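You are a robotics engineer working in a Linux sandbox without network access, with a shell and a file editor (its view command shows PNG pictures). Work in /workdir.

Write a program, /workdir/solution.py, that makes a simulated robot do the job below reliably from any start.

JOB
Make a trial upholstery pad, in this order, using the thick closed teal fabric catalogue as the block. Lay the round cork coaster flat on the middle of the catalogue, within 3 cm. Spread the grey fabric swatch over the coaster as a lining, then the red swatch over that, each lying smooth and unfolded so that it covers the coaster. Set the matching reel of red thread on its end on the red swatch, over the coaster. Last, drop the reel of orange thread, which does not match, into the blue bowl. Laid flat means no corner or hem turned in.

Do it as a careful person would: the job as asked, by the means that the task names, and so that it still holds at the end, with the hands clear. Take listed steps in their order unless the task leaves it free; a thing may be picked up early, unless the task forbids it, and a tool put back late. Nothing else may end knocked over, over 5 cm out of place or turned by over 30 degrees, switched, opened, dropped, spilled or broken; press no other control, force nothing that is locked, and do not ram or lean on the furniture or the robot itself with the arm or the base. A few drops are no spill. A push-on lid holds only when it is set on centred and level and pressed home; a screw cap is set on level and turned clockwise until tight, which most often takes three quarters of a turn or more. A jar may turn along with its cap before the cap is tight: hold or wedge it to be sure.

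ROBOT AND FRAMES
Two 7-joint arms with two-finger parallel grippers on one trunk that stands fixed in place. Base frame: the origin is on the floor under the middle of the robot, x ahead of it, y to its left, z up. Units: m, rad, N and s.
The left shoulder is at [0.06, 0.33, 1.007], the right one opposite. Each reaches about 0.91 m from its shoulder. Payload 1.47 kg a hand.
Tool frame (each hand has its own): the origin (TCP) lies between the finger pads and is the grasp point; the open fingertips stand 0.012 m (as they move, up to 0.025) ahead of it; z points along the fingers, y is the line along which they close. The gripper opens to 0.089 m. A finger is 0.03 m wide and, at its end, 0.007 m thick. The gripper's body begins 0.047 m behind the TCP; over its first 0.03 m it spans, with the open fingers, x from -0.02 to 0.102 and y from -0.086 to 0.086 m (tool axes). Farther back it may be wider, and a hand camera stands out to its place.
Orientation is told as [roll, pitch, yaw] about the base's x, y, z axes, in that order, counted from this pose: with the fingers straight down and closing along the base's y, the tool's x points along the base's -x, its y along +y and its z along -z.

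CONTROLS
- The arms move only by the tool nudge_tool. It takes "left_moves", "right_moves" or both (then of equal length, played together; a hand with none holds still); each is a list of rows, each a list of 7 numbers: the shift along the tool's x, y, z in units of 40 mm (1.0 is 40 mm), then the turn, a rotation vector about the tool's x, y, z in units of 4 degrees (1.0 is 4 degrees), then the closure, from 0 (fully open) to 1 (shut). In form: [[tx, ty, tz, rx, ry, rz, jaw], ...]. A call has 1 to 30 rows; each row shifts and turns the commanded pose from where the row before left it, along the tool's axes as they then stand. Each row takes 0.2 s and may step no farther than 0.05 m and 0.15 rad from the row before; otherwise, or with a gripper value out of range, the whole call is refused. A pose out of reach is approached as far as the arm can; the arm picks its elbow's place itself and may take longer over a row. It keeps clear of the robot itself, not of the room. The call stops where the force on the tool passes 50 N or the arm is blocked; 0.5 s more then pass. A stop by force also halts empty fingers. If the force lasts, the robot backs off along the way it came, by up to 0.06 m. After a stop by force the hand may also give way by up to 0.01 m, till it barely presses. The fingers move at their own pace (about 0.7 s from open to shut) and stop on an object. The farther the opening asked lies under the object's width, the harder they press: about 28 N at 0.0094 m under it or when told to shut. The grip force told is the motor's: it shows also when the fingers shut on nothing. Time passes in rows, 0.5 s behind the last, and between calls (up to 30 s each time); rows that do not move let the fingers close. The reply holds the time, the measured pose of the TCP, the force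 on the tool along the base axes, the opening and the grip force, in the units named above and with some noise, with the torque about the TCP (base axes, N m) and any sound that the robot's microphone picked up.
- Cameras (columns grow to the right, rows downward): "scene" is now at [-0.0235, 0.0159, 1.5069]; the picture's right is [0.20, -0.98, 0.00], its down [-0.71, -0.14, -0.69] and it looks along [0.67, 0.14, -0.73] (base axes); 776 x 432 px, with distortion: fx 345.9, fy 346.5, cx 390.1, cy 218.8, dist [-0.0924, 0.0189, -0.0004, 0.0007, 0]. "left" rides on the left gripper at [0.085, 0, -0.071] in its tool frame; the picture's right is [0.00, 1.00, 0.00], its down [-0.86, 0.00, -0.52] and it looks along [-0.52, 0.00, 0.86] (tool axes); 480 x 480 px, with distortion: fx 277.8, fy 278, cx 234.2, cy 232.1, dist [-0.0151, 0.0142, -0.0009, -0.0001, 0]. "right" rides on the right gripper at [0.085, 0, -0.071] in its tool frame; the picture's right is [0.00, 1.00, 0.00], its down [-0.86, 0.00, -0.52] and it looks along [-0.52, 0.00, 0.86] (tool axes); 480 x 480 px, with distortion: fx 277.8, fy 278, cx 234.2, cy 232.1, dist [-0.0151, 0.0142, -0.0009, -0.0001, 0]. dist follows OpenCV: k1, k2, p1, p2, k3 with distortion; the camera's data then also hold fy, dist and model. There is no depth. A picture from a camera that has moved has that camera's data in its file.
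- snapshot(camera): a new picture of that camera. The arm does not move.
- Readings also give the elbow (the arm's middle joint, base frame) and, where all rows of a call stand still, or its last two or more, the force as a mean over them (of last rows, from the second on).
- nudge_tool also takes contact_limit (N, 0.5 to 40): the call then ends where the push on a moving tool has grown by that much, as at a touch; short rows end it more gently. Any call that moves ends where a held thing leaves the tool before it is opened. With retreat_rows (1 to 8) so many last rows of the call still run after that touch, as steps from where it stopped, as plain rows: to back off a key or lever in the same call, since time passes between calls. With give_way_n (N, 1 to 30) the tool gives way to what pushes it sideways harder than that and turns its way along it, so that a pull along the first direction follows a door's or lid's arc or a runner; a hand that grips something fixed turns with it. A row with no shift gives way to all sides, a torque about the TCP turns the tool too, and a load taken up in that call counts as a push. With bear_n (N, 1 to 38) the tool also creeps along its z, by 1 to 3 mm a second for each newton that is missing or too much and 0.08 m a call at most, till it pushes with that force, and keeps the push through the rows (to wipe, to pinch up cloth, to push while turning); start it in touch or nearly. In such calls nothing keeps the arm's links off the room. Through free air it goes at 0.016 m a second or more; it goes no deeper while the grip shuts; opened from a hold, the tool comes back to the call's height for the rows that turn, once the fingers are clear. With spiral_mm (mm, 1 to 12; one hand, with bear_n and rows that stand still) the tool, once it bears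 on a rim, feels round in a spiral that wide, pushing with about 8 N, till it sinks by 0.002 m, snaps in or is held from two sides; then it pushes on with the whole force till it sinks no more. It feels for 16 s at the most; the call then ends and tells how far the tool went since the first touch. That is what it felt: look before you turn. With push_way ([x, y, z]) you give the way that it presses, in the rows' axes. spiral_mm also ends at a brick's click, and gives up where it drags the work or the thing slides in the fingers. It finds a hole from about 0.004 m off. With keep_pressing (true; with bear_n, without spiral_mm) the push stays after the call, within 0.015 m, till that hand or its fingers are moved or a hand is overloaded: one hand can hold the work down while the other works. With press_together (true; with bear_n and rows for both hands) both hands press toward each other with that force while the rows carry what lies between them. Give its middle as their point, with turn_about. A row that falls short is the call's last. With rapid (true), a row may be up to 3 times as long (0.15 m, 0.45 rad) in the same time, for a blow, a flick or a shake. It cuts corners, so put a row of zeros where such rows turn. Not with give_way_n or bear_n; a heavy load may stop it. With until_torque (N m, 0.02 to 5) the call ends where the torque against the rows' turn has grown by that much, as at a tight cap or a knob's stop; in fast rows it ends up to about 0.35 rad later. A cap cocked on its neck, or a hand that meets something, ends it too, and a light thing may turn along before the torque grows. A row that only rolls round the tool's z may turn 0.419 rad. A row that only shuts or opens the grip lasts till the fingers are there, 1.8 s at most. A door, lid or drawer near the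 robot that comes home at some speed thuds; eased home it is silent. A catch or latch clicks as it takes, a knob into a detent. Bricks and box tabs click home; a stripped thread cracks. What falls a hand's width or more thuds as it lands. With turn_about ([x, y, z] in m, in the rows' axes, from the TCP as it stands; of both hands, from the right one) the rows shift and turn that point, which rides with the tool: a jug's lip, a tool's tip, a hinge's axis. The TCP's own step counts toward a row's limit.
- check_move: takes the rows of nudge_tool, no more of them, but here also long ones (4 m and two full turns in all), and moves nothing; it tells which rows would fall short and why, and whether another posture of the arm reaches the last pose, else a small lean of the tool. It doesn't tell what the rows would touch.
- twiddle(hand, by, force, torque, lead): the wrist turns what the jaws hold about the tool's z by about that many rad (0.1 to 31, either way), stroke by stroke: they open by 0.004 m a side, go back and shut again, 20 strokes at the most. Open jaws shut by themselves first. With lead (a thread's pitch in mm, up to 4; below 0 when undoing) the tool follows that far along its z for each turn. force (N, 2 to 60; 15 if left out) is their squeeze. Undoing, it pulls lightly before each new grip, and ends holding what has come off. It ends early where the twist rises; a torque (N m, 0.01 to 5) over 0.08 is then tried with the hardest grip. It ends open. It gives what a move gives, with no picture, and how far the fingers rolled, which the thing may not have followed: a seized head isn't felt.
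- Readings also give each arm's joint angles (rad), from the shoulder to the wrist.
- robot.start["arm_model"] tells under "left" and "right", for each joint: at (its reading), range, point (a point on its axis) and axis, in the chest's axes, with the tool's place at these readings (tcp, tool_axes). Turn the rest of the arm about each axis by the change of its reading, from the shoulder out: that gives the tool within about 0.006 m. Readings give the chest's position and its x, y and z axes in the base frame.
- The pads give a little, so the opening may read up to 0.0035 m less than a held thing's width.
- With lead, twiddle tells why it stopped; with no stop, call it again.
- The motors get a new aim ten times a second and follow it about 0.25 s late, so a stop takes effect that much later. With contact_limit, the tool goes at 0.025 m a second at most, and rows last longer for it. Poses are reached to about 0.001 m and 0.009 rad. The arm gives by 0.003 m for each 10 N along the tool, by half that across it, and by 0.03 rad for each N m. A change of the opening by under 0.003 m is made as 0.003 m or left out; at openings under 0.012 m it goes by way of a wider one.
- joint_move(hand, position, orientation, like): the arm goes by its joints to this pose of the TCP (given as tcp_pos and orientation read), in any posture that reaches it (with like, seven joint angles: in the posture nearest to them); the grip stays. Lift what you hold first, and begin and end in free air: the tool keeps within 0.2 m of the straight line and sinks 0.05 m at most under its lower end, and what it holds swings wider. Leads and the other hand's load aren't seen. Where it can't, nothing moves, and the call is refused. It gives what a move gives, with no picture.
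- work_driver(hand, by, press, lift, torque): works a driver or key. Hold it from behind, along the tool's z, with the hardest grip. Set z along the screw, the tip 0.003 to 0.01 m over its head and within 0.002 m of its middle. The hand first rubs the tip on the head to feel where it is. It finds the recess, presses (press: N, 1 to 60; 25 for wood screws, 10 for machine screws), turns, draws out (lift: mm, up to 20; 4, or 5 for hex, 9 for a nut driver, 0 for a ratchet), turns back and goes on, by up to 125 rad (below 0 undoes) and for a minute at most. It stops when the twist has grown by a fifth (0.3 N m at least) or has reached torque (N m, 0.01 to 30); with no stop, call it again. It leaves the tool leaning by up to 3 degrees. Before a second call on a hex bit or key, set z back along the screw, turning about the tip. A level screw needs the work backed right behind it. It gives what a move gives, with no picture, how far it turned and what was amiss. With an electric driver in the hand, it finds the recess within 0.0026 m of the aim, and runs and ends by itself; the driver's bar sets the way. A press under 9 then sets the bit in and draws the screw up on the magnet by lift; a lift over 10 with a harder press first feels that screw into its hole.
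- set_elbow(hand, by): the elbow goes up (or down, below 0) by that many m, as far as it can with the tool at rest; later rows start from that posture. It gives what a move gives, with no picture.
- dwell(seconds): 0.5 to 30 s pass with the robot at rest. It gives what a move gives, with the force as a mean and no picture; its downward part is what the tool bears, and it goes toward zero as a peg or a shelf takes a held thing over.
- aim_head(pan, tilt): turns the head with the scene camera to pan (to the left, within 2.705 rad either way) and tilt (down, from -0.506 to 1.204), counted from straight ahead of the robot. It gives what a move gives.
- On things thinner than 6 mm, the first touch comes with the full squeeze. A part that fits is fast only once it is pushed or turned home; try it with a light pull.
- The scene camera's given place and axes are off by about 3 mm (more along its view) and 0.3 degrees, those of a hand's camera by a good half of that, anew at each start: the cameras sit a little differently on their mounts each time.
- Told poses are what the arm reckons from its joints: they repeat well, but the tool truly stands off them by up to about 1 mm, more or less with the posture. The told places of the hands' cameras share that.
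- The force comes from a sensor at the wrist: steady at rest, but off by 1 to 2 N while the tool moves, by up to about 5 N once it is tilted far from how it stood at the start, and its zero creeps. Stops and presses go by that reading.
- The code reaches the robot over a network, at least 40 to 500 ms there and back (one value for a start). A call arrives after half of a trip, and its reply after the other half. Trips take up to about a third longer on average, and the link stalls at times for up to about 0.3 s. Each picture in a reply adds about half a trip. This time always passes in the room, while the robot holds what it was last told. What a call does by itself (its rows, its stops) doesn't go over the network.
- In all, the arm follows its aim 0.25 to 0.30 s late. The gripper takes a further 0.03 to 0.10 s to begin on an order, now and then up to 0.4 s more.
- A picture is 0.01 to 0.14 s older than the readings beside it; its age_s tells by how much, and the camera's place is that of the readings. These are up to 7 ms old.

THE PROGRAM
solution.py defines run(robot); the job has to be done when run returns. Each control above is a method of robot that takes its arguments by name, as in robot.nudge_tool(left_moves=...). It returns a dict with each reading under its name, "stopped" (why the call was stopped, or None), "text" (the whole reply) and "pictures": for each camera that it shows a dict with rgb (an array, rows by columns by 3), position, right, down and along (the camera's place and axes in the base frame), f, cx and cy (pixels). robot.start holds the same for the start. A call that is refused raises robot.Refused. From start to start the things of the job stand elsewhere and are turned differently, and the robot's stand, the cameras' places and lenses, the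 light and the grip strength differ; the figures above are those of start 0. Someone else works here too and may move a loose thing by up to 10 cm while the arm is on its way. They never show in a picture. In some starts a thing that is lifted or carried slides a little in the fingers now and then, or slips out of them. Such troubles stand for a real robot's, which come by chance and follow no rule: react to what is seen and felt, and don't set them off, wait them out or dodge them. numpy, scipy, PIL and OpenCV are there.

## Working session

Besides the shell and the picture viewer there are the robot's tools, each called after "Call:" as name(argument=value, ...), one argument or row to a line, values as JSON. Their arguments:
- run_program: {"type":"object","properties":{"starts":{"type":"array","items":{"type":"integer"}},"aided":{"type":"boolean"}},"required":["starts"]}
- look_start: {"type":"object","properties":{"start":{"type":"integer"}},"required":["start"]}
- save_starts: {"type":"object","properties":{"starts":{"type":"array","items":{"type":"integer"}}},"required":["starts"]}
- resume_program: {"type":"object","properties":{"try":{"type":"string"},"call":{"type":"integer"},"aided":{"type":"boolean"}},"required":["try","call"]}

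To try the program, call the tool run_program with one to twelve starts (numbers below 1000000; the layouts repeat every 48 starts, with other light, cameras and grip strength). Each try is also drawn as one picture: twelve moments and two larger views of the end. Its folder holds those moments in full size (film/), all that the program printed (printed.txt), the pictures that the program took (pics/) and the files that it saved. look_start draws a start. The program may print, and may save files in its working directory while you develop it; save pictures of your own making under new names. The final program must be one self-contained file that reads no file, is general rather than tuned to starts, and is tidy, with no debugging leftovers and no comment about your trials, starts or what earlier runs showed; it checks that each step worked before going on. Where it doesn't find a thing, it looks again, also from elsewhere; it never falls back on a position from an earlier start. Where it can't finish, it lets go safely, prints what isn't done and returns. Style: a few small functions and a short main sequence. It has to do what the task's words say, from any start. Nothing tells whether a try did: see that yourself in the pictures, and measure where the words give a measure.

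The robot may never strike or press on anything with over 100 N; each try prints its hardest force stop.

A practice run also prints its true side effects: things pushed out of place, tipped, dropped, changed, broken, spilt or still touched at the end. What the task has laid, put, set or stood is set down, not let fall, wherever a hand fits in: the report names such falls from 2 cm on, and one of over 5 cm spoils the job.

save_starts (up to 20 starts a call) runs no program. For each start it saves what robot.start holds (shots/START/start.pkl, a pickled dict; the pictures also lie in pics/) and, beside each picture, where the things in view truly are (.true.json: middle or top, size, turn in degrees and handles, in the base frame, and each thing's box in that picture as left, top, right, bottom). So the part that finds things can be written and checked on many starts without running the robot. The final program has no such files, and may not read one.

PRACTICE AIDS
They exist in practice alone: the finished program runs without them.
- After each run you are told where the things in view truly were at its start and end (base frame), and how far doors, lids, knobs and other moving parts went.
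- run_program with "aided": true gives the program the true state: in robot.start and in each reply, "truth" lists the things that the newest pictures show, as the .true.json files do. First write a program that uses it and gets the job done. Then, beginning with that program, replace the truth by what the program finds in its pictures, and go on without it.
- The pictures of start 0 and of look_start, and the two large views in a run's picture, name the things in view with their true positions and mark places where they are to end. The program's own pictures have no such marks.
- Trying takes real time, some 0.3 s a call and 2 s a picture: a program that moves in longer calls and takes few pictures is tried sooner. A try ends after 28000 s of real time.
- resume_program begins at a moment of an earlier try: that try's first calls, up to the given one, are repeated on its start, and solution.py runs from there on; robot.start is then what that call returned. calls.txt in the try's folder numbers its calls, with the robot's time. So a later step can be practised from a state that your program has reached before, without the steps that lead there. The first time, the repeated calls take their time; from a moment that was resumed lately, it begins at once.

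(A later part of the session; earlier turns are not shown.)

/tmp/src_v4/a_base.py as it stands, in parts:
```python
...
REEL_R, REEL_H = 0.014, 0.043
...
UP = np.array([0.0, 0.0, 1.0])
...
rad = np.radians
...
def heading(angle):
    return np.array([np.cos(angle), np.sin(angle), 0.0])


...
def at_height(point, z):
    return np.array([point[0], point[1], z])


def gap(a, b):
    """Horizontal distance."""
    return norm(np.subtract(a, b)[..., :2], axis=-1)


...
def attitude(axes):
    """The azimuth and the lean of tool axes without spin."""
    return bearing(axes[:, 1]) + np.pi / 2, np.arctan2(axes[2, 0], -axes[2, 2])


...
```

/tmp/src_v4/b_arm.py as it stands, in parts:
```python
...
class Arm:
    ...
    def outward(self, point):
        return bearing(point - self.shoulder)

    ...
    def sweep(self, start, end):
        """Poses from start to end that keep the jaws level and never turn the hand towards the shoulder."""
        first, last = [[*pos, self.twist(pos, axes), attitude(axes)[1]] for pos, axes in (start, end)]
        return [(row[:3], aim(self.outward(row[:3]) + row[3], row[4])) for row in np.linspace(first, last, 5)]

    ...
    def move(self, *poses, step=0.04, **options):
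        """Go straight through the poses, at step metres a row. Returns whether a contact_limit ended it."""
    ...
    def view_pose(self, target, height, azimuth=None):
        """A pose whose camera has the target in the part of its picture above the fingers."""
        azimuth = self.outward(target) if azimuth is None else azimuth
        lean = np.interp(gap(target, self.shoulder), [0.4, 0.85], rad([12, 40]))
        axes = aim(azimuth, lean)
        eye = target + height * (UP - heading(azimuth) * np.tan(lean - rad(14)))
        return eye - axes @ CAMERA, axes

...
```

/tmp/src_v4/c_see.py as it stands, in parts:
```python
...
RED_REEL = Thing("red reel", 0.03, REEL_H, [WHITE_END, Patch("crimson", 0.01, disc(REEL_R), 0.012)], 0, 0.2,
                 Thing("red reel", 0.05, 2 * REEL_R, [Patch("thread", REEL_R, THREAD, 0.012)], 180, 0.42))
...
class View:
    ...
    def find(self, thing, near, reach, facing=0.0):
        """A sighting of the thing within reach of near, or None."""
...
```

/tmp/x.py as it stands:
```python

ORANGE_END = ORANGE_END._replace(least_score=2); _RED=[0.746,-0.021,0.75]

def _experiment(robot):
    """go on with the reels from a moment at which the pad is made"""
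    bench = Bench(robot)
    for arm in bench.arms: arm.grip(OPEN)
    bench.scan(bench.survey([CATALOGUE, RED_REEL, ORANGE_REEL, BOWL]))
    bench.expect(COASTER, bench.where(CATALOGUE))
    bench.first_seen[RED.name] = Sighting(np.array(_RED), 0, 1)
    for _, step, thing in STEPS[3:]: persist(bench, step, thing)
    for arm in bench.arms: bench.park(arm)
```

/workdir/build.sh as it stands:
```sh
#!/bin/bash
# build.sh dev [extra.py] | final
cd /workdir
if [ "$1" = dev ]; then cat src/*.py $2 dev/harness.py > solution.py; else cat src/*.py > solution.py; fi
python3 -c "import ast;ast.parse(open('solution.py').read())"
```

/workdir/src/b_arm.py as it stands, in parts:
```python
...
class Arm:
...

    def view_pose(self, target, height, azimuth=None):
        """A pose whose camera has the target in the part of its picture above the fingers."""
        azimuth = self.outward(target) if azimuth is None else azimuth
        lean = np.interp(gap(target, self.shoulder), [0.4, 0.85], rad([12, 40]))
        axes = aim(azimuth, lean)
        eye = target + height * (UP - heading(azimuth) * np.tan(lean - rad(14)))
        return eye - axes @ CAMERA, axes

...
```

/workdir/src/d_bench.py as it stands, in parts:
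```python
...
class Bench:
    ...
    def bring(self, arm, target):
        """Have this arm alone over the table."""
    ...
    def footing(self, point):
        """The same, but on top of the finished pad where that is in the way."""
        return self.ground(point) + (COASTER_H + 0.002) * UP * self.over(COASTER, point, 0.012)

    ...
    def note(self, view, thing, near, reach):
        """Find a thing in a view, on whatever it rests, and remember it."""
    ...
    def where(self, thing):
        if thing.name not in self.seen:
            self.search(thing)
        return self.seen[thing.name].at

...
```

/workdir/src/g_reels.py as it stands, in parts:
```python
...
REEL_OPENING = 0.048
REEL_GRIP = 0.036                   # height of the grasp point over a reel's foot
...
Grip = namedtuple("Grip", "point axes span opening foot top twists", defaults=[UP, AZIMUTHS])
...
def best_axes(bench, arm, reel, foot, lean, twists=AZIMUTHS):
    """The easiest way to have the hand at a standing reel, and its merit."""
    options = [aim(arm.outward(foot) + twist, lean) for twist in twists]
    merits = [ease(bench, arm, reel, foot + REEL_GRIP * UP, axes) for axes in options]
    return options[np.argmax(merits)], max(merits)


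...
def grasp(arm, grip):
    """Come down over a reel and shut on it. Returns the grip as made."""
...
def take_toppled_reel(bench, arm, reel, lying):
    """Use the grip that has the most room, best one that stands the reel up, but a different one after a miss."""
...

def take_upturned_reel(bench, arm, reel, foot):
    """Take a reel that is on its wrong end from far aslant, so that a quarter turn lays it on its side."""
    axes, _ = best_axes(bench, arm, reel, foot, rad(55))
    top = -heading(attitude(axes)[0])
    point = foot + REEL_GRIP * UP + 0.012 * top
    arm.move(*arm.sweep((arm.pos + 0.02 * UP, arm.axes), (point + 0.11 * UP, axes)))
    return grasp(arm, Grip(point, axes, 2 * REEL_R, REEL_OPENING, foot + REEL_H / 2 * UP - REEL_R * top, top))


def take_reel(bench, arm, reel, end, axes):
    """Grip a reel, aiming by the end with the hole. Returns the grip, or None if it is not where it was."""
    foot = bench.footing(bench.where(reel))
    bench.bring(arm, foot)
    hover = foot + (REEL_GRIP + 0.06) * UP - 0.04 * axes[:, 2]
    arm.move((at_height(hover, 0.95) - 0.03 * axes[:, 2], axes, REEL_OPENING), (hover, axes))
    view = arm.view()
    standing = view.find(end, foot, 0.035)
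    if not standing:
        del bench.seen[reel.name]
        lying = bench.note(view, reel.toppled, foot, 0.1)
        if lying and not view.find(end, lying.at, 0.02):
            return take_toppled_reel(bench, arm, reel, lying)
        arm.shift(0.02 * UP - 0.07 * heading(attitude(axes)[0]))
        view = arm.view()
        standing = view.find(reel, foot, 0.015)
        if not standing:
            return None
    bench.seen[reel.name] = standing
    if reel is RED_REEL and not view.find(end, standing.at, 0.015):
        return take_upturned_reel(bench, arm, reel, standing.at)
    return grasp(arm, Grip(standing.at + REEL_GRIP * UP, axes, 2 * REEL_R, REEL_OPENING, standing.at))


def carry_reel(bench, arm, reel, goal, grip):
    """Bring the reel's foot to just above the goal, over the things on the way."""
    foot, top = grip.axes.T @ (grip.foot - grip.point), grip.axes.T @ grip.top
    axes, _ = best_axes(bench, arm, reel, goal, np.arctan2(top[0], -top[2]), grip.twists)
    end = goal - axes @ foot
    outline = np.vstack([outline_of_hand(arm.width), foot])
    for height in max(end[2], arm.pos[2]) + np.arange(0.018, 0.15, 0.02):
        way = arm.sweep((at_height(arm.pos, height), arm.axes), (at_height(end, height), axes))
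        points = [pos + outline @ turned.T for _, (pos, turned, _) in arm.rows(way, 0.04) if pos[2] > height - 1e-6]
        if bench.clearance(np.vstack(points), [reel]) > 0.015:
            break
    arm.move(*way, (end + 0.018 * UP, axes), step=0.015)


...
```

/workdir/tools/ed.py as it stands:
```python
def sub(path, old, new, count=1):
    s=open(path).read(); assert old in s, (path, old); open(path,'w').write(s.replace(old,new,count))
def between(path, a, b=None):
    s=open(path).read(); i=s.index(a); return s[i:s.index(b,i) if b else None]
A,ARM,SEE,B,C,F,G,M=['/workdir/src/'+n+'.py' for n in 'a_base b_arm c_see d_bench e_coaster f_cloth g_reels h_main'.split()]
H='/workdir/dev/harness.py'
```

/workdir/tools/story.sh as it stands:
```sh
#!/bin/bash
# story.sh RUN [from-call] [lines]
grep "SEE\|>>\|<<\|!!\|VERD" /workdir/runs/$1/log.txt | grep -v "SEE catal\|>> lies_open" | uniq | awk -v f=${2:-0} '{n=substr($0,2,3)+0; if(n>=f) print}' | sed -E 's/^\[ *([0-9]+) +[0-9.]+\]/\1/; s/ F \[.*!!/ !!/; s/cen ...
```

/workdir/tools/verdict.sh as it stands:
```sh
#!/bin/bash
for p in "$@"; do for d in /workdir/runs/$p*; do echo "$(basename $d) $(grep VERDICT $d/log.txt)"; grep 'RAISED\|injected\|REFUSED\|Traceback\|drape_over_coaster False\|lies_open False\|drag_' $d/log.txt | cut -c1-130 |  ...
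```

View /workdir/view/t.jpg

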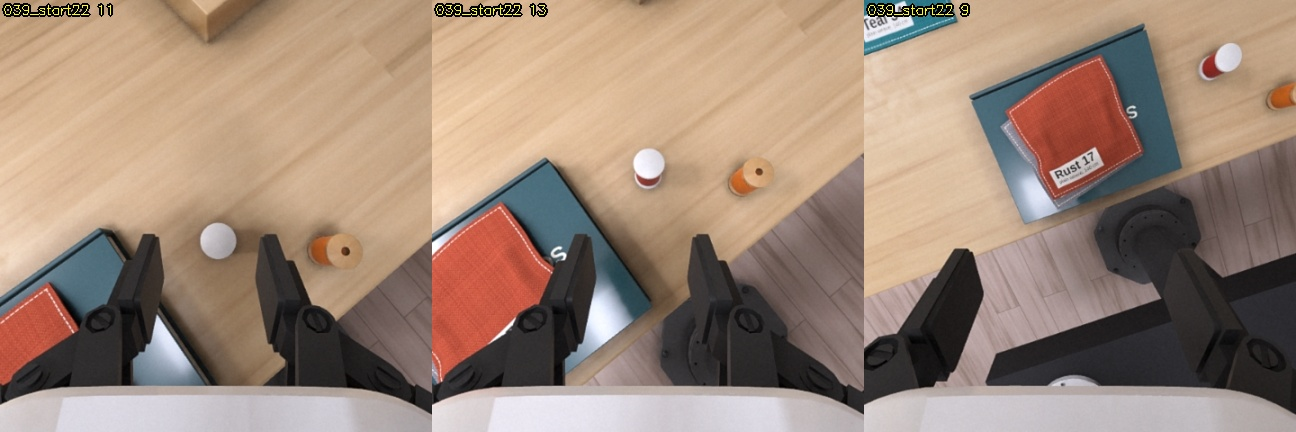

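```bash
cd /workdir && grep -n "view_pose" src/*.py && python3 - <<'P'
import sys; sys.path.insert(0,'tools')
from ed import *
old=between(G,'def take_upturned_reel','def carry_reel')
sub(G,old,'''def take_upturned_reel(bench, arm, reel, foot):
    """Take a reel that stands on its plain end; the red one so that a quarter turn lays it on its side."""
    axes, _ = best_axes(bench, arm, reel, foot, rad(55))
    back = -heading(attitude(axes)[0])
    grip = Grip(foot + REEL_GRIP * UP + 0.012 * back, axes, 2 * REEL_R, REEL_OPENING + 0.01, foot)
    if reel is RED_REEL:
        grip = grip._replace(foot=foot + REEL_H / 2 * UP - REEL_R * back, top=back)
    bench.bring(arm, foot)
    arm.move(*arm.sweep((arm.pos, arm.axes), (grip.point + 0.14 * UP, axes)))
    return grasp(arm, grip)


def take_reel(bench, arm, reel, end, axes):
    """Grip a reel, aiming by the end with the hole. Returns the grip, or None if it is not where it was."""
    foot = bench.footing(bench.where(reel))
    bench.bring(arm, foot)
    hover = foot + (REEL_GRIP + 0.06) * UP - 0.04 * axes[:, 2]
    arm.move((at_height(hover, 0.95) - 0.03 * axes[:, 2], axes, REEL_OPENING), (hover, axes))
    view = arm.view()
    standing = view.find(end, foot, 0.035)
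    if standing:
        bench.seen[reel.name] = standing
        return grasp(arm, Grip(standing.at + REEL_GRIP * UP, axes, 2 * REEL_R, REEL_OPENING, standing.at))
    del bench.seen[reel.name]
    lying = bench.note(view, reel.toppled, foot, 0.1)
    if lying and not view.find(end, lying.at, 0.02):
        return take_toppled_reel(bench, arm, reel, lying)
    if not lying and gap(bench.where(reel), foot) < 0.012:
        return take_upturned_reel(bench, arm, reel, bench.where(reel))
    return None


''')
sub(ARM,'''    def view_pose(self, target, height, azimuth=None):''','''    def view_pose(self, target, height):''')
sub(ARM,'''azimuth = self.outward(target) if azimuth is None else azimuth''','''azimuth = self.outward(target)''')
P
./build.sh dev /tmp/x.py
```

```text
src/b_arm.py:117:    def view_pose(self, target, height, azimuth=None):
src/d_bench.py:95:        arm.move(arm.view_pose(target, height))
```

Call:
resume_program(
  try="036_start22",
  call=195,
  aided=true,
)

```text
start 22: the program ran to its end; ended at 576 s after 83 calls; force stops 0; side effects: none; picture: runs/040_start22/film.png
truly, at the start (base frame, m): coaster middle [0.474, 0.394, 0.753], turned 37.0 degrees; fabric catalogue middle [0.501, 0.151, 0.764], turned 89.0 degrees; fabric swatch middle [0.746, 0.139, 0.751], its own corners [[0.679, 0.203, 0.751], [0.683, 0.074, 0.751], [0.812, 0.076, 0.751], [0.808, 0.205, 0.751]], 100% lying open; coaster top [0.474, 0.394, 0.756], turned 37.0 degrees; fabric swatch middle [0.746, -0.021, 0.751], its own corners [[0.684, 0.047, 0.752], [0.678, -0.082, 0.751], [0.807, -0.089, 0.751], [0.813, 0.04, 0.751]], 100% lying open; thread spool middle [0.643, -0.175, 0.771], turned -97.0 degrees; thread spool middle [0.447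, -0.105, 0.771], turned 73.0 degrees; slop bowl middle [0.508, -0.493, 0.793], turned -26.0 degrees; fabric catalogue cover middle [0.497, 0.151, 0.776], turned to -0.0 degrees (shut 0.0, open 178.0)
truly, at the end (base frame, m): fabric catalogue middle [0.501, 0.151, 0.764], turned 89.0 degrees; fabric swatch middle [0.496, 0.162, 0.783], its own corners [[0.42, 0.212, 0.779], [0.447, 0.086, 0.779], [0.572, 0.113, 0.779], [0.543, 0.238, 0.779]], 100% lying open; coaster top [0.505, 0.146, 0.784], turned 64.0 degrees; fabric swatch middle [0.504, 0.154, 0.786], its own corners [[0.435, 0.212, 0.781], [0.45, 0.084, 0.78], [0.572, 0.097, 0.779], [0.556, 0.225, 0.779]], 99% lying open; thread spool middle [0.499, 0.153, 0.808], turned -90.0 degrees; thread spool middle [0.505, -0.492, 0.777], turned 6.0 degrees; slop bowl middle [0.508, -0.493, 0.793], turned -26.0 degrees
truly, parts that move: fabric catalogue cover turns from 0 (shut) to 178 (open) degrees: -0 at the start, -0 to -0 on the way, -0 at the end; sewing drawer slides from 0 (shut) to 320 (open) mm: 0 at the start, 0 to 0 on the way, 0 at the end; sticky lint roll turns from 0 (shut) to 360 (open) degrees: -0 at the start, -0 to -0 on the way, -0 at the end; linen drawer slides from 0 (shut) to 320 (open) mm: 0 at the start, 0 to 0 on the way, 0 at the end; iron heat dial turns from 0 (shut) to 270 (open) degrees: 0 at the start, 0 to 0 on the way, 0 at the end
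```

```bash
cd /workdir && tools/story.sh $(ls runs | tail -1) 7 60 | cut -c1-110
```

```text
9 SEE red reel 0.14 NO [0.474 0.149 0.786] 0 err [-40. 181.] [0.514, -0.032, 0.771] tilt=180
9 >> take_reel 
11 SEE red reel 0.07 NO [ 0.526 -0.044  0.75 ] 0 err [ 12. -12.] [0.514, -0.032, 0.771] tilt=180
11 SEE red reel 0.00 NO [0.554 0.064 0.75 ] 7 err [40. 96.] [0.514, -0.032, 0.771] tilt=180
15 SEE red reel 0.36 ok [ 0.518 -0.03   0.75 ] 4 err [4. 2.] [0.514, -0.032, 0.771] tilt=180
15 >> take_upturned_reel 
17 >> grasp 
21 << grip lean 55 twist 46 w 0.0271 top [-0.993 -0.118 -0.   ]
21 >> carry_reel 
32 SEE red reel 0.13 NO [0.47  0.157 0.786] 0 err [-29.   4.] [0.499, 0.153, 0.8] tilt=90
32 >> take_reel 
34 SEE red reel 0.23 NO [0.47  0.169 0.786] 0 err [-29.  16.] [0.499, 0.153, 0.8] tilt=90
34 SEE red reel 0.78 ok [0.5   0.152 0.786] -69 err [ 1. -1.] [0.499, 0.153, 0.8] tilt=90
34 SEE red reel 0.16 NO [0.474 0.155 0.786] 0 err [-25.   2.] [0.499, 0.153, 0.8] tilt=90
34 >> take_toppled_reel 
34 >> upper_end 
37 >> grasp 
41 << grip lean 55 twist -48 w 0.0276 top [-0.361  0.932 -0.   ]
41 >> carry_reel 
51 SEE red reel 0.80 ok [0.498 0.153 0.786] 0 err [-1.  0.] [0.499, 0.153, 0.808] tilt=0
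51 >> persist orange reel
56 SEE bowl 0.89 ok [ 0.505 -0.492  0.75 ] 4 err [-3.  1.] [0.508, -0.493, 0.793] tilt=0
56 >> take_reel 
58 SEE orange reel 0.93 NO [ 0.447 -0.104  0.75 ] 0 err [0. 1.] [0.447, -0.105, 0.771] tilt=0
58 SEE orange reel 0.00 NO [ 0.446 -0.108  0.75 ] 88 err [-1. -3.] [0.447, -0.105, 0.771] tilt=0
62 SEE orange reel 0.54 ok [ 0.447 -0.104  0.75 ] 4 err [0. 1.] [0.447, -0.105, 0.771] tilt=0
62 >> take_upturned_reel 
64 >> grasp 
68 << grip lean 55 twist 15 w 0.0271 top [0. 0. 1.]
68 >> carry_reel 
71 SEE bowl 0.56 ok [ 0.506 -0.492  0.75 ] 4 err [-2.  1.] [0.508, -0.493, 0.793] tilt=0
79 SEE bowl 0.81 ok [ 0.506 -0.491  0.75 ] 4 err [-2.  2.] [0.508, -0.493, 0.793] tilt=0
83 VERDICT BAD coaster 6 | margin -4 open 1.0 top 0.786 | margin 6 open 0.99 top 0.793 | reel 9 tilt 0 | bowl 
```

```bash
cd /workdir && ./build.sh dev
```

```text
(no output)
```

Call:
run_program(
  starts=[100,101,102,103,104,105,106,107,108,109,110,111],
  aided=true,
)

```text
start 100: the program ran to its end; ended at 350 s after 160 calls; force stops 0; side effects: none; picture: runs/041_start100/film.png
truly, at the start (base frame, m): coaster middle [0.559, 0.408, 0.753], turned -94.0 degrees; fabric catalogue middle [0.505, 0.144, 0.764], turned -76.0 degrees; fabric swatch middle [0.746, 0.039, 0.751], its own corners [[0.679, 0.103, 0.751], [0.683, -0.026, 0.751], [0.812, -0.024, 0.751], [0.808, 0.105, 0.751]], 100% lying open; coaster top [0.559, 0.408, 0.756], turned -94.0 degrees; fabric swatch middle [0.746, -0.121, 0.751], its own corners [[0.684, -0.053, 0.752], [0.678, -0.182, 0.751], [0.807, -0.189, 0.751], [0.813, -0.06, 0.751]], 100% lying open; thread spool middle [0.541, -0.255, 0.771], turned 114.0 degrees; thread spool middle [0.426, -0.358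, 0.771], turned 81.0 degrees; slop bowl middle [0.469, -0.495, 0.793], turned 80.0 degrees
truly, at the end (base frame, m): fabric catalogue middle [0.505, 0.144, 0.764], turned -76.0 degrees; fabric swatch middle [0.503, 0.141, 0.783], its own corners [[0.414, 0.164, 0.779], [0.483, 0.055, 0.779], [0.59, 0.117, 0.779], [0.525, 0.229, 0.779]], 100% lying open; coaster top [0.505, 0.14, 0.784], turned -64.0 degrees; fabric swatch middle [0.504, 0.141, 0.785], its own corners [[0.422, 0.184, 0.781], [0.464, 0.061, 0.779], [0.582, 0.098, 0.779], [0.545, 0.221, 0.779]], 100% lying open; thread spool middle [0.504, 0.143, 0.808], turned 153.0 degrees; thread spool middle [0.47, -0.494, 0.777], turned 115.0 degrees; slop bowl middle [0.469, -0.495, 0.793], turned 80.0 degrees
truly, parts that move: fabric catalogue cover turns from 0 (shut) to 178 (open) degrees: -0 at the start, -0 to -0 on the way, -0 at the end; sewing drawer slides from 0 (shut) to 320 (open) mm: 0 at the start, 0 to 0 on the way, 0 at the end; sticky lint roll turns from 0 (shut) to 360 (open) degrees: -0 at the start, -0 to -0 on the way, -0 at the end; dial turns from 0 (shut) to 355 (open) degrees: 0 at the start, 0 to 0 on the way, 0 at the end; linen drawer slides from 0 (shut) to 320 (open) mm: 0 at the start, 0 to 0 on the way, 0 at the end

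start 101: the program ran to its end; ended at 353 s after 167 calls; force stops 0; side effects: none; picture: runs/041_start101/film.png
truly, at the start (base frame, m): coaster middle [0.643, 0.293, 0.753], turned -49.0 degrees; fabric catalogue middle [0.581, -0.08, 0.764], turned -64.0 degrees; fabric swatch middle [0.846, 0.039, 0.751], its own corners [[0.779, 0.103, 0.751], [0.783, -0.026, 0.751], [0.912, -0.024, 0.751], [0.908, 0.105, 0.751]], 100% lying open; coaster top [0.643, 0.293, 0.756], turned -49.0 degrees; fabric swatch middle [0.846, -0.121, 0.751], its own corners [[0.784, -0.053, 0.752], [0.778, -0.182, 0.751], [0.907, -0.189, 0.751], [0.913, -0.06, 0.751]], 100% lying open; thread spool middle [0.746, -0.205, 0.771], turned -121.0 degrees; thread spool middle [0.64, -0.358, 0.771], turned 117.0 degrees; slop bowl middle [0.558, -0.515, 0.793], turned 97.0 degrees; fabric catalogue cover middle [0.584, -0.078, 0.776], turned to -0.0 degrees (shut 0.0, open 178.0)
truly, at the end (base frame, m): fabric catalogue middle [0.581, -0.08, 0.764], turned -64.0 degrees; fabric swatch middle [0.584, -0.095, 0.783], its own corners [[0.614, -0.009, 0.779], [0.499, -0.067, 0.779], [0.557, -0.181, 0.779], [0.67, -0.118, 0.78]], 100% lying open; coaster top [0.581, -0.084, 0.784], turned -10.0 degrees; fabric swatch middle [0.589, -0.086, 0.786], its own corners [[0.497, -0.084, 0.781], [0.589, -0.174, 0.78], [0.678, -0.091, 0.779], [0.59, 0.003, 0.779]], 100% lying open; thread spool middle [0.581, -0.081, 0.808], turned -107.0 degrees; thread spool middle [0.563, -0.513, 0.777], turned -159.0 degrees; slop bowl middle [0.558, -0.515, 0.793], turned 97.0 degrees
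truly, parts that move: fabric catalogue cover turns from 0 (shut) to 178 (open) degrees: -0 at the start, -0 to -0 on the way, -0 at the end; sewing drawer slides from 0 (shut) to 320 (open) mm: 0 at the start, 0 to 0 on the way, 0 at the end; sticky lint roll turns from 0 (shut) to 360 (open) degrees: -0 at the start, -0 to -0 on the way, -0 at the end; dial turns from 0 (shut) to 355 (open) degrees: 0 at the start, 0 to 0 on the way, 0 at the end; linen drawer slides from 0 (shut) to 320 (open) mm: 0 at the start, 0 to 0 on the way, 0 at the end

start 102: the program ran to its end; ended at 124 s after 60 calls; force stops 0; side effects: none; picture: runs/041_start102/film.png
truly, at the start (base frame, m): coaster middle [0.623, 0.451, 0.753], turned -83.0 degrees; fabric catalogue middle [0.555, 0.243, 0.764], turned 77.0 degrees; fabric swatch middle [0.796, 0.089, 0.751], its own corners [[0.729, 0.153, 0.751], [0.733, 0.024, 0.751], [0.862, 0.026, 0.751], [0.858, 0.155, 0.751]], 100% lying open; coaster top [0.623, 0.451, 0.756], turned -83.0 degrees; fabric swatch middle [0.796, -0.071, 0.751], its own corners [[0.734, -0.003, 0.752], [0.728, -0.132, 0.751], [0.857, -0.139, 0.751], [0.863, -0.01, 0.751]], 100% lying open; thread spool middle [0.704, -0.253, 0.771], turned -29.0 degrees; thread spool middle [0.464, -0.158, 0.771], turned -93.0 degrees; slop bowl middle [0.592, -0.487, 0.793], turned 132.0 degrees; fabric catalogue cover middle [0.551, 0.243, 0.776], turned to -0.0 degrees (shut 0.0, open 178.0)
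truly, at the end (base frame, m): coaster middle [0.623, 0.451, 0.753], turned -83.0 degrees; fabric catalogue middle [0.555, 0.243, 0.764], turned 77.0 degrees; fabric swatch middle [0.796, 0.089, 0.751], its own corners [[0.729, 0.153, 0.751], [0.733, 0.024, 0.751], [0.862, 0.026, 0.751], [0.858, 0.155, 0.751]], 100% lying open; coaster top [0.623, 0.451, 0.756], turned -83.0 degrees; fabric swatch middle [0.796, -0.071, 0.751], its own corners [[0.734, -0.003, 0.752], [0.728, -0.132, 0.751], [0.857, -0.139, 0.751], [0.863, -0.01, 0.751]], 100% lying open; thread spool middle [0.704, -0.253, 0.771], turned -29.0 degrees; thread spool middle [0.464, -0.158, 0.771], turned -93.0 degrees; slop bowl middle [0.592, -0.487, 0.793], turned 132.0 degrees
truly, parts that move: fabric catalogue cover turns from 0 (shut) to 178 (open) degrees: -0 at the start, -0 to -0 on the way, -0 at the end; sewing drawer slides from 0 (shut) to 320 (open) mm: 0 at the start, 0 to 0 on the way, 0 at the end
Stopped: the coaster cannot be made out. Not done: lay the coaster on the catalogue; spread the grey swatch; spread the red swatch; stand the red reel on the pad; drop the orange reel into the bowl.

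start 103: the program ran to its end; ended at 323 s after 178 calls; force stops 0; side effects: none; picture: runs/041_start103/film.png
truly, at the start (base frame, m): coaster middle [0.663, 0.301, 0.753], turned 46.0 degrees; fabric catalogue middle [0.572, -0.091, 0.764], turned -91.0 degrees; fabric swatch middle [0.846, 0.089, 0.751], its own corners [[0.779, 0.153, 0.751], [0.783, 0.024, 0.751], [0.912, 0.026, 0.751], [0.908, 0.155, 0.751]], 100% lying open; coaster top [0.663, 0.301, 0.756], turned 46.0 degrees; fabric swatch middle [0.846, -0.071, 0.751], its own corners [[0.784, -0.002, 0.752], [0.778, -0.132, 0.751], [0.907, -0.139, 0.751], [0.913, -0.009, 0.751]], 100% lying open; thread spool middle [0.586, -0.368, 0.771], turned -175.0 degrees; thread spool middle [0.697, -0.107, 0.771], turned -76.0 degrees; slop bowl middle [0.594, -0.496, 0.793], turned -147.0 degrees; fabric catalogue cover middle [0.575, -0.091, 0.776], turned to -0.0 degrees (shut 0.0, open 178.0)
truly, at the end (base frame, m): fabric catalogue middle [0.572, -0.091, 0.764], turned -91.0 degrees; fabric swatch middle [0.572, -0.097, 0.783], its own corners [[0.521, -0.021, 0.779], [0.497, -0.148, 0.779], [0.624, -0.171, 0.779], [0.643, -0.044, 0.779]], 100% lying open; coaster top [0.574, -0.093, 0.784], turned 67.0 degrees; fabric swatch middle [0.575, -0.089, 0.785], its own corners [[0.504, -0.032, 0.779], [0.521, -0.16, 0.78], [0.643, -0.147, 0.779], [0.63, -0.018, 0.779]], 100% lying open; thread spool middle [0.576, -0.092, 0.808], turned -115.0 degrees; thread spool middle [0.596, -0.496, 0.777], turned -98.0 degrees; slop bowl middle [0.594, -0.496, 0.793], turned -147.0 degrees
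truly, parts that move: fabric catalogue cover turns from 0 (shut) to 178 (open) degrees: -0 at the start, -0 to -0 on the way, -0 at the end; sewing drawer slides from 0 (shut) to 320 (open) mm: 0 at the start, 0 to 0 on the way, 0 at the end; sticky lint roll turns from 0 (shut) to 360 (open) degrees: -0 at the start, -0 to -0 on the way, -0 at the end; dial turns from 0 (shut) to 355 (open) degrees: 0 at the start, 0 to 0 on the way, 0 at the end; linen drawer slides from 0 (shut) to 320 (open) mm: 0 at the start, 0 to 0 on the way, 0 at the end

start 104: the program ran to its end; ended at 386 s after 177 calls; force stops 0; side effects: none; picture: runs/041_start104/film.png
truly, at the start (base frame, m): coaster middle [0.705, 0.432, 0.753], turned -30.0 degrees; fabric catalogue middle [0.637, 0.142, 0.764], turned -95.0 degrees; fabric swatch middle [0.846, 0.089, 0.751], its own corners [[0.779, 0.153, 0.751], [0.783, 0.024, 0.751], [0.912, 0.026, 0.751], [0.908, 0.155, 0.751]], 100% lying open; coaster top [0.705, 0.432, 0.756], turned -30.0 degrees; fabric swatch middle [0.846, -0.071, 0.751], its own corners [[0.784, -0.003, 0.752], [0.778, -0.132, 0.751], [0.907, -0.139, 0.751], [0.913, -0.01, 0.751]], 100% lying open; thread spool middle [0.535, -0.229, 0.771], turned -139.0 degrees; thread spool middle [0.582, -0.13, 0.771], turned 29.0 degrees; slop bowl middle [0.665, -0.297, 0.793], turned -169.0 degrees; fabric catalogue cover middle [0.64, 0.142, 0.776], turned to -0.0 degrees (shut 0.0, open 178.0)
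truly, at the end (base frame, m): fabric catalogue middle [0.637, 0.142, 0.764], turned -95.0 degrees; fabric swatch middle [0.648, 0.14, 0.783], its own corners [[0.598, 0.214, 0.779], [0.576, 0.086, 0.779], [0.703, 0.07, 0.779], [0.715, 0.198, 0.779]], 100% lying open; coaster top [0.64, 0.141, 0.784], turned 0.0 degrees; fabric swatch middle [0.641, 0.145, 0.786], its own corners [[0.573, 0.083, 0.781], [0.702, 0.08, 0.781], [0.709, 0.204, 0.78], [0.582, 0.212, 0.779]], 100% lying open; thread spool middle [0.643, 0.139, 0.808], turned -113.0 degrees; thread spool middle [0.665, -0.299, 0.777], turned 12.0 degrees; slop bowl middle [0.665, -0.297, 0.793], turned -169.0 degrees
truly, parts that move: fabric catalogue cover turns from 0 (shut) to 178 (open) degrees: -0 at the start, -0 to -0 on the way, -0 at the end; sewing drawer slides from 0 (shut) to 320 (open) mm: 0 at the start, 0 to 0 on the way, 0 at the end; sticky lint roll turns from 0 (shut) to 360 (open) degrees: -0 at the start, -0 to -0 on the way, -0 at the end; dial turns from 0 (shut) to 355 (open) degrees: 0 at the start, 0 to 0 on the way, 0 at the end

start 105: the program ran to its end; ended at 313 s after 173 calls; force stops 0; side effects: none; picture: runs/041_start105/film.png
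truly, at the start (base frame, m): coaster middle [0.472, 0.295, 0.753], turned 172.0 degrees; fabric catalogue middle [0.483, 0.025, 0.764], turned 79.0 degrees; fabric swatch middle [0.746, 0.089, 0.751], its own corners [[0.679, 0.153, 0.751], [0.683, 0.024, 0.751], [0.812, 0.026, 0.751], [0.808, 0.155, 0.751]], 100% lying open; coaster top [0.472, 0.295, 0.756], turned 172.0 degrees; fabric swatch middle [0.746, -0.071, 0.751], its own corners [[0.684, -0.003, 0.752], [0.678, -0.132, 0.751], [0.807, -0.139, 0.751], [0.813, -0.01, 0.751]], 100% lying open; thread spool middle [0.638, -0.241, 0.771], turned -56.0 degrees; thread spool middle [0.542, -0.157, 0.771], turned 52.0 degrees; slop bowl middle [0.463, -0.338, 0.793], turned -171.0 degrees; fabric catalogue cover middle [0.48, 0.025, 0.776], turned to -0.0 degrees (shut 0.0, open 178.0)
truly, at the end (base frame, m): fabric catalogue middle [0.483, 0.025, 0.764], turned 79.0 degrees; fabric swatch middle [0.494, 0.019, 0.783], its own corners [[0.441, 0.092, 0.779], [0.422, -0.036, 0.779], [0.55, -0.052, 0.779], [0.561, 0.077, 0.779]], 100% lying open; coaster top [0.488, 0.023, 0.784], turned -170.0 degrees; fabric swatch middle [0.487, 0.026, 0.786], its own corners [[0.428, -0.044, 0.779], [0.556, -0.03, 0.781], [0.546, 0.093, 0.779], [0.419, 0.085, 0.779]], 100% lying open; thread spool middle [0.489, 0.023, 0.808], turned -65.0 degrees; thread spool middle [0.462, -0.339, 0.777], turned 45.0 degrees; slop bowl middle [0.463, -0.338, 0.793], turned -171.0 degrees
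truly, parts that move: fabric catalogue cover turns from 0 (shut) to 178 (open) degrees: -0 at the start, -0 to -0 on the way, -0 at the end; sewing drawer slides from 0 (shut) to 320 (open) mm: 0 at the start, 0 to 0 on the way, 0 at the end; sticky lint roll turns from 0 (shut) to 360 (open) degrees: -0 at the start, -0 to -0 on the way, -0 at the end; dial turns from 0 (shut) to 355 (open) degrees: 0 at the start, 0 to 0 on the way, 0 at the end

start 106: the program ran to its end; ended at 360 s after 181 calls; force stops 0; side effects: none; picture: runs/041_start106/film.png
truly, at the start (base frame, m): coaster middle [0.711, 0.282, 0.753], turned -87.0 degrees; fabric catalogue middle [0.595, 0.049, 0.764], turned -90.0 degrees; fabric swatch middle [0.846, 0.089, 0.751], its own corners [[0.779, 0.153, 0.751], [0.783, 0.024, 0.751], [0.912, 0.026, 0.751], [0.908, 0.155, 0.751]], 100% lying open; coaster top [0.711, 0.282, 0.756], turned -87.0 degrees; fabric swatch middle [0.846, -0.071, 0.751], its own corners [[0.784, -0.003, 0.752], [0.778, -0.132, 0.751], [0.907, -0.139, 0.751], [0.913, -0.01, 0.751]], 100% lying open; thread spool middle [0.505, -0.251, 0.771], turned -31.0 degrees; thread spool middle [0.554, -0.311, 0.771], turned -132.0 degrees; slop bowl middle [0.608, -0.479, 0.793], turned 131.0 degrees; fabric catalogue cover middle [0.598, 0.049, 0.776], turned to -0.0 degrees (shut 0.0, open 178.0)
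truly, at the end (base frame, m): fabric catalogue middle [0.595, 0.049, 0.764], turned -90.0 degrees; fabric swatch middle [0.597, 0.047, 0.783], its own corners [[0.532, 0.111, 0.779], [0.535, -0.018, 0.779], [0.664, -0.016, 0.779], [0.657, 0.113, 0.779]], 100% lying open; coaster top [0.598, 0.047, 0.784], turned -65.0 degrees; fabric swatch middle [0.601, 0.043, 0.785], its own corners [[0.529, 0.101, 0.781], [0.546, -0.028, 0.78], [0.67, -0.015, 0.78], [0.657, 0.114, 0.781]], 100% lying open; thread spool middle [0.597, 0.049, 0.808], turned -43.0 degrees; thread spool middle [0.608, -0.478, 0.777], turned -150.0 degrees; slop bowl middle [0.608, -0.479, 0.793], turned 131.0 degrees
truly, parts that move: fabric catalogue cover turns from 0 (shut) to 178 (open) degrees: -0 at the start, -0 to -0 on the way, -0 at the end; sewing drawer slides from 0 (shut) to 320 (open) mm: 0 at the start, 0 to 0 on the way, 0 at the end; sticky lint roll turns from 0 (shut) to 360 (open) degrees: -0 at the start, -0 to -0 on the way, -0 at the end; dial turns from 0 (shut) to 355 (open) degrees: 0 at the start, 0 to 0 on the way, 0 at the end; linen drawer slides from 0 (shut) to 320 (open) mm: 0 at the start, 0 to 0 on the way, 0 at the end

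start 107: the program ran to its end; ended at 358 s after 172 calls; force stops 0; side effects: none; picture: runs/041_start107/film.png
truly, at the start (base frame, m): coaster middle [0.66, 0.389, 0.753], turned 87.0 degrees; fabric catalogue middle [0.575, -0.053, 0.764], turned -176.0 degrees; fabric swatch middle [0.846, 0.039, 0.751], its own corners [[0.779, 0.103, 0.751], [0.783, -0.026, 0.751], [0.912, -0.024, 0.751], [0.908, 0.105, 0.751]], 100% lying open; coaster top [0.66, 0.389, 0.756], turned 87.0 degrees; fabric swatch middle [0.846, -0.121, 0.751], its own corners [[0.784, -0.053, 0.752], [0.778, -0.182, 0.751], [0.907, -0.189, 0.751], [0.913, -0.06, 0.751]], 100% lying open; thread spool middle [0.619, -0.298, 0.771], turned -30.0 degrees; thread spool middle [0.72, -0.382, 0.771], turned -88.0 degrees; slop bowl middle [0.58, -0.426, 0.793], turned 27.0 degrees; fabric catalogue cover middle [0.575, -0.056, 0.776], turned to -0.0 degrees (shut 0.0, open 178.0)
truly, at the end (base frame, m): fabric catalogue middle [0.575, -0.053, 0.764], turned -176.0 degrees; fabric swatch middle [0.579, -0.053, 0.783], its own corners [[0.507, 0.003, 0.779], [0.525, -0.125, 0.779], [0.653, -0.107, 0.779], [0.629, 0.02, 0.779]], 100% lying open; coaster top [0.579, -0.055, 0.784], turned 116.0 degrees; fabric swatch middle [0.584, -0.053, 0.785], its own corners [[0.505, -0.008, 0.781], [0.543, -0.131, 0.779], [0.66, -0.101, 0.779], [0.629, 0.025, 0.78]], 100% lying open; thread spool middle [0.577, -0.052, 0.808], turned 40.0 degrees; thread spool middle [0.582, -0.426, 0.777], turned -21.0 degrees; slop bowl middle [0.58, -0.426, 0.793], turned 27.0 degrees
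truly, parts that move: fabric catalogue cover turns from 0 (shut) to 178 (open) degrees: -0 at the start, -0 to -0 on the way, -0 at the end; sewing drawer slides from 0 (shut) to 320 (open) mm: 0 at the start, 0 to 0 on the way, 0 at the end; sticky lint roll turns from 0 (shut) to 360 (open) degrees: -0 at the start, -0 to -0 on the way, -0 at the end; dial turns from 0 (shut) to 355 (open) degrees: 0 at the start, 0 to 0 on the way, 0 at the end; linen drawer slides from 0 (shut) to 320 (open) mm: 0 at the start, 0 to 0 on the way, 0 at the end

start 108: the program ran to its end; ended at 369 s after 190 calls; force stops 0; side effects: none; picture: runs/041_start108/film.png
truly, at the start (base frame, m): coaster middle [0.621, 0.377, 0.753], turned 51.0 degrees; fabric catalogue middle [0.599, -0.043, 0.764], turned 3.0 degrees; fabric swatch middle [0.846, 0.039, 0.751], its own corners [[0.779, 0.103, 0.751], [0.783, -0.026, 0.751], [0.912, -0.024, 0.751], [0.908, 0.105, 0.751]], 100% lying open; coaster top [0.621, 0.377, 0.756], turned 51.0 degrees; fabric swatch middle [0.846, -0.121, 0.751], its own corners [[0.784, -0.052, 0.752], [0.778, -0.182, 0.751], [0.907, -0.189, 0.751], [0.913, -0.059, 0.751]], 100% lying open; thread spool middle [0.754, -0.273, 0.771], turned 8.0 degrees; thread spool middle [0.546, -0.295, 0.771], turned -83.0 degrees; slop bowl middle [0.575, -0.595, 0.793], turned -74.0 degrees
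truly, at the end (base frame, m): fabric catalogue middle [0.599, -0.043, 0.764], turned 3.0 degrees; fabric swatch middle [0.6, -0.044, 0.783], its own corners [[0.524, 0.007, 0.779], [0.551, -0.12, 0.779], [0.677, -0.093, 0.779], [0.647, 0.033, 0.779]], 100% lying open; coaster top [0.602, -0.045, 0.784], turned 80.0 degrees; fabric swatch middle [0.596, -0.046, 0.786], its own corners [[0.518, 0.002, 0.78], [0.553, -0.122, 0.779], [0.671, -0.094, 0.781], [0.641, 0.032, 0.782]], 100% lying open; thread spool middle [0.599, -0.044, 0.808], turned 31.0 degrees; thread spool middle [0.572, -0.594, 0.777], turned -113.0 degrees; slop bowl middle [0.575, -0.595, 0.793], turned -74.0 degrees
truly, parts that move: fabric catalogue cover turns from 0 (shut) to 178 (open) degrees: -0 at the start, -0 to -0 on the way, -0 at the end; sewing drawer slides from 0 (shut) to 320 (open) mm: 0 at the start, 0 to 0 on the way, 0 at the end; sticky lint roll turns from 0 (shut) to 360 (open) degrees: -0 at the start, -0 to -0 on the way, -0 at the end; dial turns from 0 (shut) to 355 (open) degrees: 0 at the start, 0 to 0 on the way, 0 at the end; linen drawer slides from 0 (shut) to 320 (open) mm: 0 at the start, 0 to 0 on the way, 0 at the end

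start 109: the program ran to its end; ended at 308 s after 149 calls; force stops 0; side effects: none; picture: runs/041_start109/film.png
truly, at the start (base frame, m): coaster middle [0.548, 0.523, 0.753], turned -77.0 degrees; fabric catalogue middle [0.472, 0.097, 0.764], turned 179.0 degrees; fabric swatch middle [0.746, 0.139, 0.751], its own corners [[0.679, 0.203, 0.751], [0.683, 0.074, 0.751], [0.812, 0.076, 0.751], [0.808, 0.205, 0.751]], 100% lying open; coaster top [0.548, 0.523, 0.756], turned -77.0 degrees; fabric swatch middle [0.746, -0.021, 0.751], its own corners [[0.684, 0.047, 0.752], [0.678, -0.082, 0.751], [0.807, -0.089, 0.751], [0.813, 0.04, 0.751]], 100% lying open; thread spool middle [0.642, -0.082, 0.771], turned -131.0 degrees; thread spool middle [0.499, -0.077, 0.771], turned 67.0 degrees; slop bowl middle [0.525, -0.514, 0.793], turned 54.0 degrees; fabric catalogue cover middle [0.472, 0.094, 0.776], turned to -0.0 degrees (shut 0.0, open 178.0); spare sofa leg middle [0.75, -0.21, 0.879], turned -86.0 degrees; spare corner block middle [0.75, -0.21, 0.769], turned -86.0 degrees
truly, at the end (base frame, m): fabric catalogue middle [0.472, 0.097, 0.764], turned 179.0 degrees; fabric swatch middle [0.475, 0.1, 0.783], its own corners [[0.405, 0.159, 0.779], [0.417, 0.031, 0.779], [0.545, 0.042, 0.779], [0.531, 0.17, 0.779]], 100% lying open; coaster top [0.472, 0.098, 0.784], turned -46.0 degrees; fabric swatch middle [0.475, 0.104, 0.785], its own corners [[0.407, 0.164, 0.781], [0.416, 0.035, 0.781], [0.545, 0.045, 0.781], [0.532, 0.174, 0.78]], 100% lying open; thread spool middle [0.468, 0.098, 0.808], turned -92.0 degrees; thread spool middle [0.525, -0.514, 0.777], turned 17.0 degrees; slop bowl middle [0.525, -0.514, 0.793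], turned 54.0 degrees
truly, parts that move: fabric catalogue cover turns from 0 (shut) to 178 (open) degrees: -0 at the start, -0 to -0 on the way, -0 at the end; sewing drawer slides from 0 (shut) to 320 (open) mm: 0 at the start, 0 to 0 on the way, 0 at the end; sticky lint roll turns from 0 (shut) to 360 (open) degrees: -0 at the start, -0 to -0 on the way, -0 at the end; dial turns from 0 (shut) to 355 (open) degrees: 0 at the start, 0 to 0 on the way, 0 at the end; linen drawer slides from 0 (shut) to 320 (open) mm: 0 at the start, 0 to 0 on the way, 0 at the end; iron heat dial turns from 0 (shut) to 270 (open) degrees: 0 at the start, 0 to 0 on the way, 0 at the end

start 110: the program ran to its end; ended at 329 s after 153 calls; force stops 0; side effects: none; picture: runs/041_start110/film.png
truly, at the start (base frame, m): coaster middle [0.489, 0.301, 0.753], turned 132.0 degrees; fabric catalogue middle [0.497, 0.068, 0.764], turned 135.0 degrees; fabric swatch middle [0.746, 0.139, 0.751], its own corners [[0.679, 0.203, 0.751], [0.683, 0.074, 0.751], [0.812, 0.076, 0.751], [0.808, 0.205, 0.751]], 100% lying open; coaster top [0.489, 0.301, 0.756], turned 132.0 degrees; fabric swatch middle [0.746, -0.021, 0.751], its own corners [[0.684, 0.048, 0.752], [0.678, -0.082, 0.751], [0.807, -0.089, 0.751], [0.813, 0.041, 0.751]], 100% lying open; thread spool middle [0.451, -0.125, 0.771], turned 176.0 degrees; thread spool middle [0.441, -0.271, 0.771], turned -29.0 degrees; slop bowl middle [0.516, -0.535, 0.793], turned 156.0 degrees; fabric catalogue cover middle [0.495, 0.066, 0.776], turned to -0.0 degrees (shut 0.0, open 178.0)
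truly, at the end (base frame, m): fabric catalogue middle [0.497, 0.068, 0.764], turned 135.0 degrees; fabric swatch middle [0.504, 0.071, 0.783], its own corners [[0.502, 0.162, 0.779], [0.414, 0.068, 0.779], [0.508, -0.02, 0.779], [0.594, 0.077, 0.779]], 100% lying open; coaster top [0.501, 0.071, 0.784], turned 152.0 degrees; fabric swatch middle [0.504, 0.068, 0.785], its own corners [[0.412, 0.065, 0.781], [0.507, -0.021, 0.781], [0.594, 0.069, 0.78], [0.501, 0.158, 0.781]], 100% lying open; thread spool middle [0.503, 0.073, 0.808], turned -166.0 degrees; thread spool middle [0.516, -0.536, 0.777], turned -69.0 degrees; slop bowl middle [0.516, -0.535, 0.793], turned 156.0 degrees
truly, parts that move: fabric catalogue cover turns from 0 (shut) to 178 (open) degrees: -0 at the start, -0 to -0 on the way, -0 at the end; sewing drawer slides from 0 (shut) to 320 (open) mm: 0 at the start, 0 to 0 on the way, 0 at the end; sticky lint roll turns from 0 (shut) to 360 (open) degrees: -0 at the start, -0 to -0 on the way, -0 at the end; left light switch rocker turns from -7 (shut) to 7 (open) degrees: 7 at the start, 7 to 7 on the way, 7 at the end; right light switch rocker turns from -7 (shut) to 7 (open) degrees: 7 at the start, 7 to 7 on the way, 7 at the end; dial turns from 0 (shut) to 355 (open) degrees: 0 at the start, 0 to 0 on the way, 0 at the end; linen drawer slides from 0 (shut) to 320 (open) mm: 0 at the start, 0 to 0 on the way, 0 at the end; iron heat dial turns from 0 (shut) to 270 (open) degrees: 0 at the start, 0 to 0 on the way, 0 at the end

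start 111: the program ran to its end; ended at 51 s after 27 calls; force stops 0; side effects: none; picture: runs/041_start111/film.png
truly, at the start (base frame, m): coaster middle [0.28, 0.565, 0.753], turned 134.0 degrees; fabric catalogue middle [0.471, 0.449, 0.764], turned -31.0 degrees; fabric swatch middle [0.535, 0.662, 0.751], its own corners [[0.442, 0.659, 0.751], [0.537, 0.571, 0.751], [0.626, 0.663, 0.751], [0.532, 0.752, 0.751]], 100% lying open; coaster top [0.28, 0.565, 0.756], turned 134.0 degrees; fabric swatch middle [0.648, 0.548, 0.751], its own corners [[0.556, 0.553, 0.752], [0.643, 0.457, 0.751], [0.74, 0.544, 0.751], [0.652, 0.639, 0.751]], 100% lying open; thread spool middle [0.377, 0.337, 0.771], turned 26.0 degrees; thread spool middle [0.578, 0.246, 0.771], turned -45.0 degrees; slop bowl middle [0.807, 0.107, 0.793], turned 171.0 degrees; fabric catalogue cover middle [0.473, 0.452, 0.776], turned to -0.0 degrees (shut 0.0, open 178.0)
truly, at the end (base frame, m): fabric catalogue middle [0.471, 0.449, 0.764], turned -31.0 degrees; fabric swatch middle [0.535, 0.662, 0.751], its own corners [[0.442, 0.659, 0.751], [0.537, 0.571, 0.751], [0.626, 0.663, 0.751], [0.532, 0.752, 0.751]], 100% lying open; fabric swatch middle [0.648, 0.548, 0.751], its own corners [[0.556, 0.553, 0.752], [0.643, 0.457, 0.751], [0.74, 0.544, 0.751], [0.652, 0.639, 0.751]], 100% lying open; thread spool middle [0.377, 0.337, 0.771], turned 26.0 degrees; thread spool middle [0.578, 0.246, 0.771], turned -45.0 degrees; slop bowl middle [0.807, 0.107, 0.793], turned 171.0 degrees
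truly, parts that move: fabric catalogue cover turns from 0 (shut) to 178 (open) degrees: -0 at the start, -0 to -0 on the way, -0 at the end; sewing drawer slides from 0 (shut) to 320 (open) mm: 0 at the start, 0 to 0 on the way, 0 at the end; linen drawer slides from 0 (shut) to 320 (open) mm: 0 at the start, 0 to 0 on the way, 0 at the end
Stopped: the table's edge cannot be made out. Not done: lay the coaster on the catalogue; spread the grey swatch; spread the red swatch; stand the red reel on the pad; drop the orange reel into the bowl.
```

```bash
cd /workdir && tools/verdict.sh 041 | cut -c1-170
```

```text
041_start100 [160  349.3] VERDICT GOOD coaster 4 | margin 12 open 1.0 top 0.789 | margin 12 open 1.0 top 0.792 | reel 3 tilt 0 | bowl 1 | setbacks 0 slips 0 drapes 3 pinc
041_start101 [167  351.9] VERDICT GOOD coaster 4 | margin 2 open 1.0 top 0.79 | margin 7 open 1.0 top 0.792 | reel 3 tilt 0 | bowl 5 | setbacks 2 slips 0 drapes 4 pinches
      [134  283.6] << RAISED grasp Setback('the reel was missed')
      [134  283.6] << RAISED take_reel Setback('the reel was missed')
041_start102 [ 60  123.5] VERDICT BAD coaster 219 | reel 629 tilt 0 | bowl 259 | setbacks 1 slips 0 drapes 0 pinches 0
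      [ 22   45.3] REFUSED joint_move it found no way there; nothing moved
      [ 56  115.3] << RAISED persist Trouble('the coaster cannot be made out')
041_start103 [178  323.2] VERDICT GOOD coaster 3 | margin 11 open 1.0 top 0.789 | margin 11 open 1.0 top 0.792 | reel 2 tilt 0 | bowl 2 | setbacks 1 slips 0 drapes 4 pinc
      [ 17   30.7] << RAISED push_coaster Setback('the coaster has been moved')
041_start104 [177  385.2] VERDICT GOOD coaster 3 | margin 4 open 1.0 top 0.79 | margin 10 open 1.0 top 0.791 | reel 4 tilt 0 | bowl 2 | setbacks 1 slips 0 drapes 4 pinche
      [ 57  123.4] << RAISED pinch_up Setback('too little cloth was pinched')
041_start105 [173  313.0] VERDICT GOOD coaster 5 | margin 7 open 1.0 top 0.788 | margin 10 open 1.0 top 0.791 | reel 1 tilt 0 | bowl 1 | setbacks 2 slips 0 drapes 3 pinch
      [120  214.7] << RAISED grasp Setback('the reel was missed')
      [120  214.7] << RAISED take_reel Setback('the reel was missed')
041_start106 [181  359.8] VERDICT GOOD coaster 4 | margin 12 open 1.0 top 0.788 | margin 11 open 1.0 top 0.79 | reel 2 tilt 0 | bowl 1 | setbacks 1 slips 1 drapes 3 pinch
      [125  254.6] << RAISED carry_reel Setback('stopped in row 18 (right hand): the held thing left the tool; the commanded pose is now
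041_start107 [172  357.1] VERDICT GOOD coaster 4 | margin 12 open 1.0 top 0.789 | margin 7 open 1.0 top 0.792 | reel 4 tilt 0 | bowl 2 | setbacks 0 slips 0 drapes 3 pinch
041_start108 [190  368.8] VERDICT GOOD coaster 4 | margin 12 open 1.0 top 0.788 | margin 6 open 1.0 top 0.792 | reel 3 tilt 0 | bowl 3 | setbacks 1 slips 0 drapes 5 pinch
      [ 17   32.1] << RAISED push_coaster Setback('the coaster has been moved')
      [111  224.6] << drape_over_coaster False
041_start109 [149  307.6] VERDICT GOOD coaster 1 | margin 11 open 1.0 top 0.787 | margin 8 open 1.0 top 0.79 | reel 4 tilt 0 | bowl 0 | setbacks 0 slips 0 drapes 2 pinche
041_start110 [153  328.0] VERDICT GOOD coaster 5 | margin 11 open 1.0 top 0.788 | margin 10 open 1.0 top 0.79 | reel 3 tilt 0 | bowl 1 | setbacks 0 slips 0 drapes 2 pinch
041_start111 [ 27   51.1] VERDICT BAD coaster 223 | reel 248 tilt 0 | bowl 268 | setbacks 1 slips 0 drapes 0 pinches 0
      [ 23   42.0] << RAISED persist Trouble("the table's edge cannot be made out")
```

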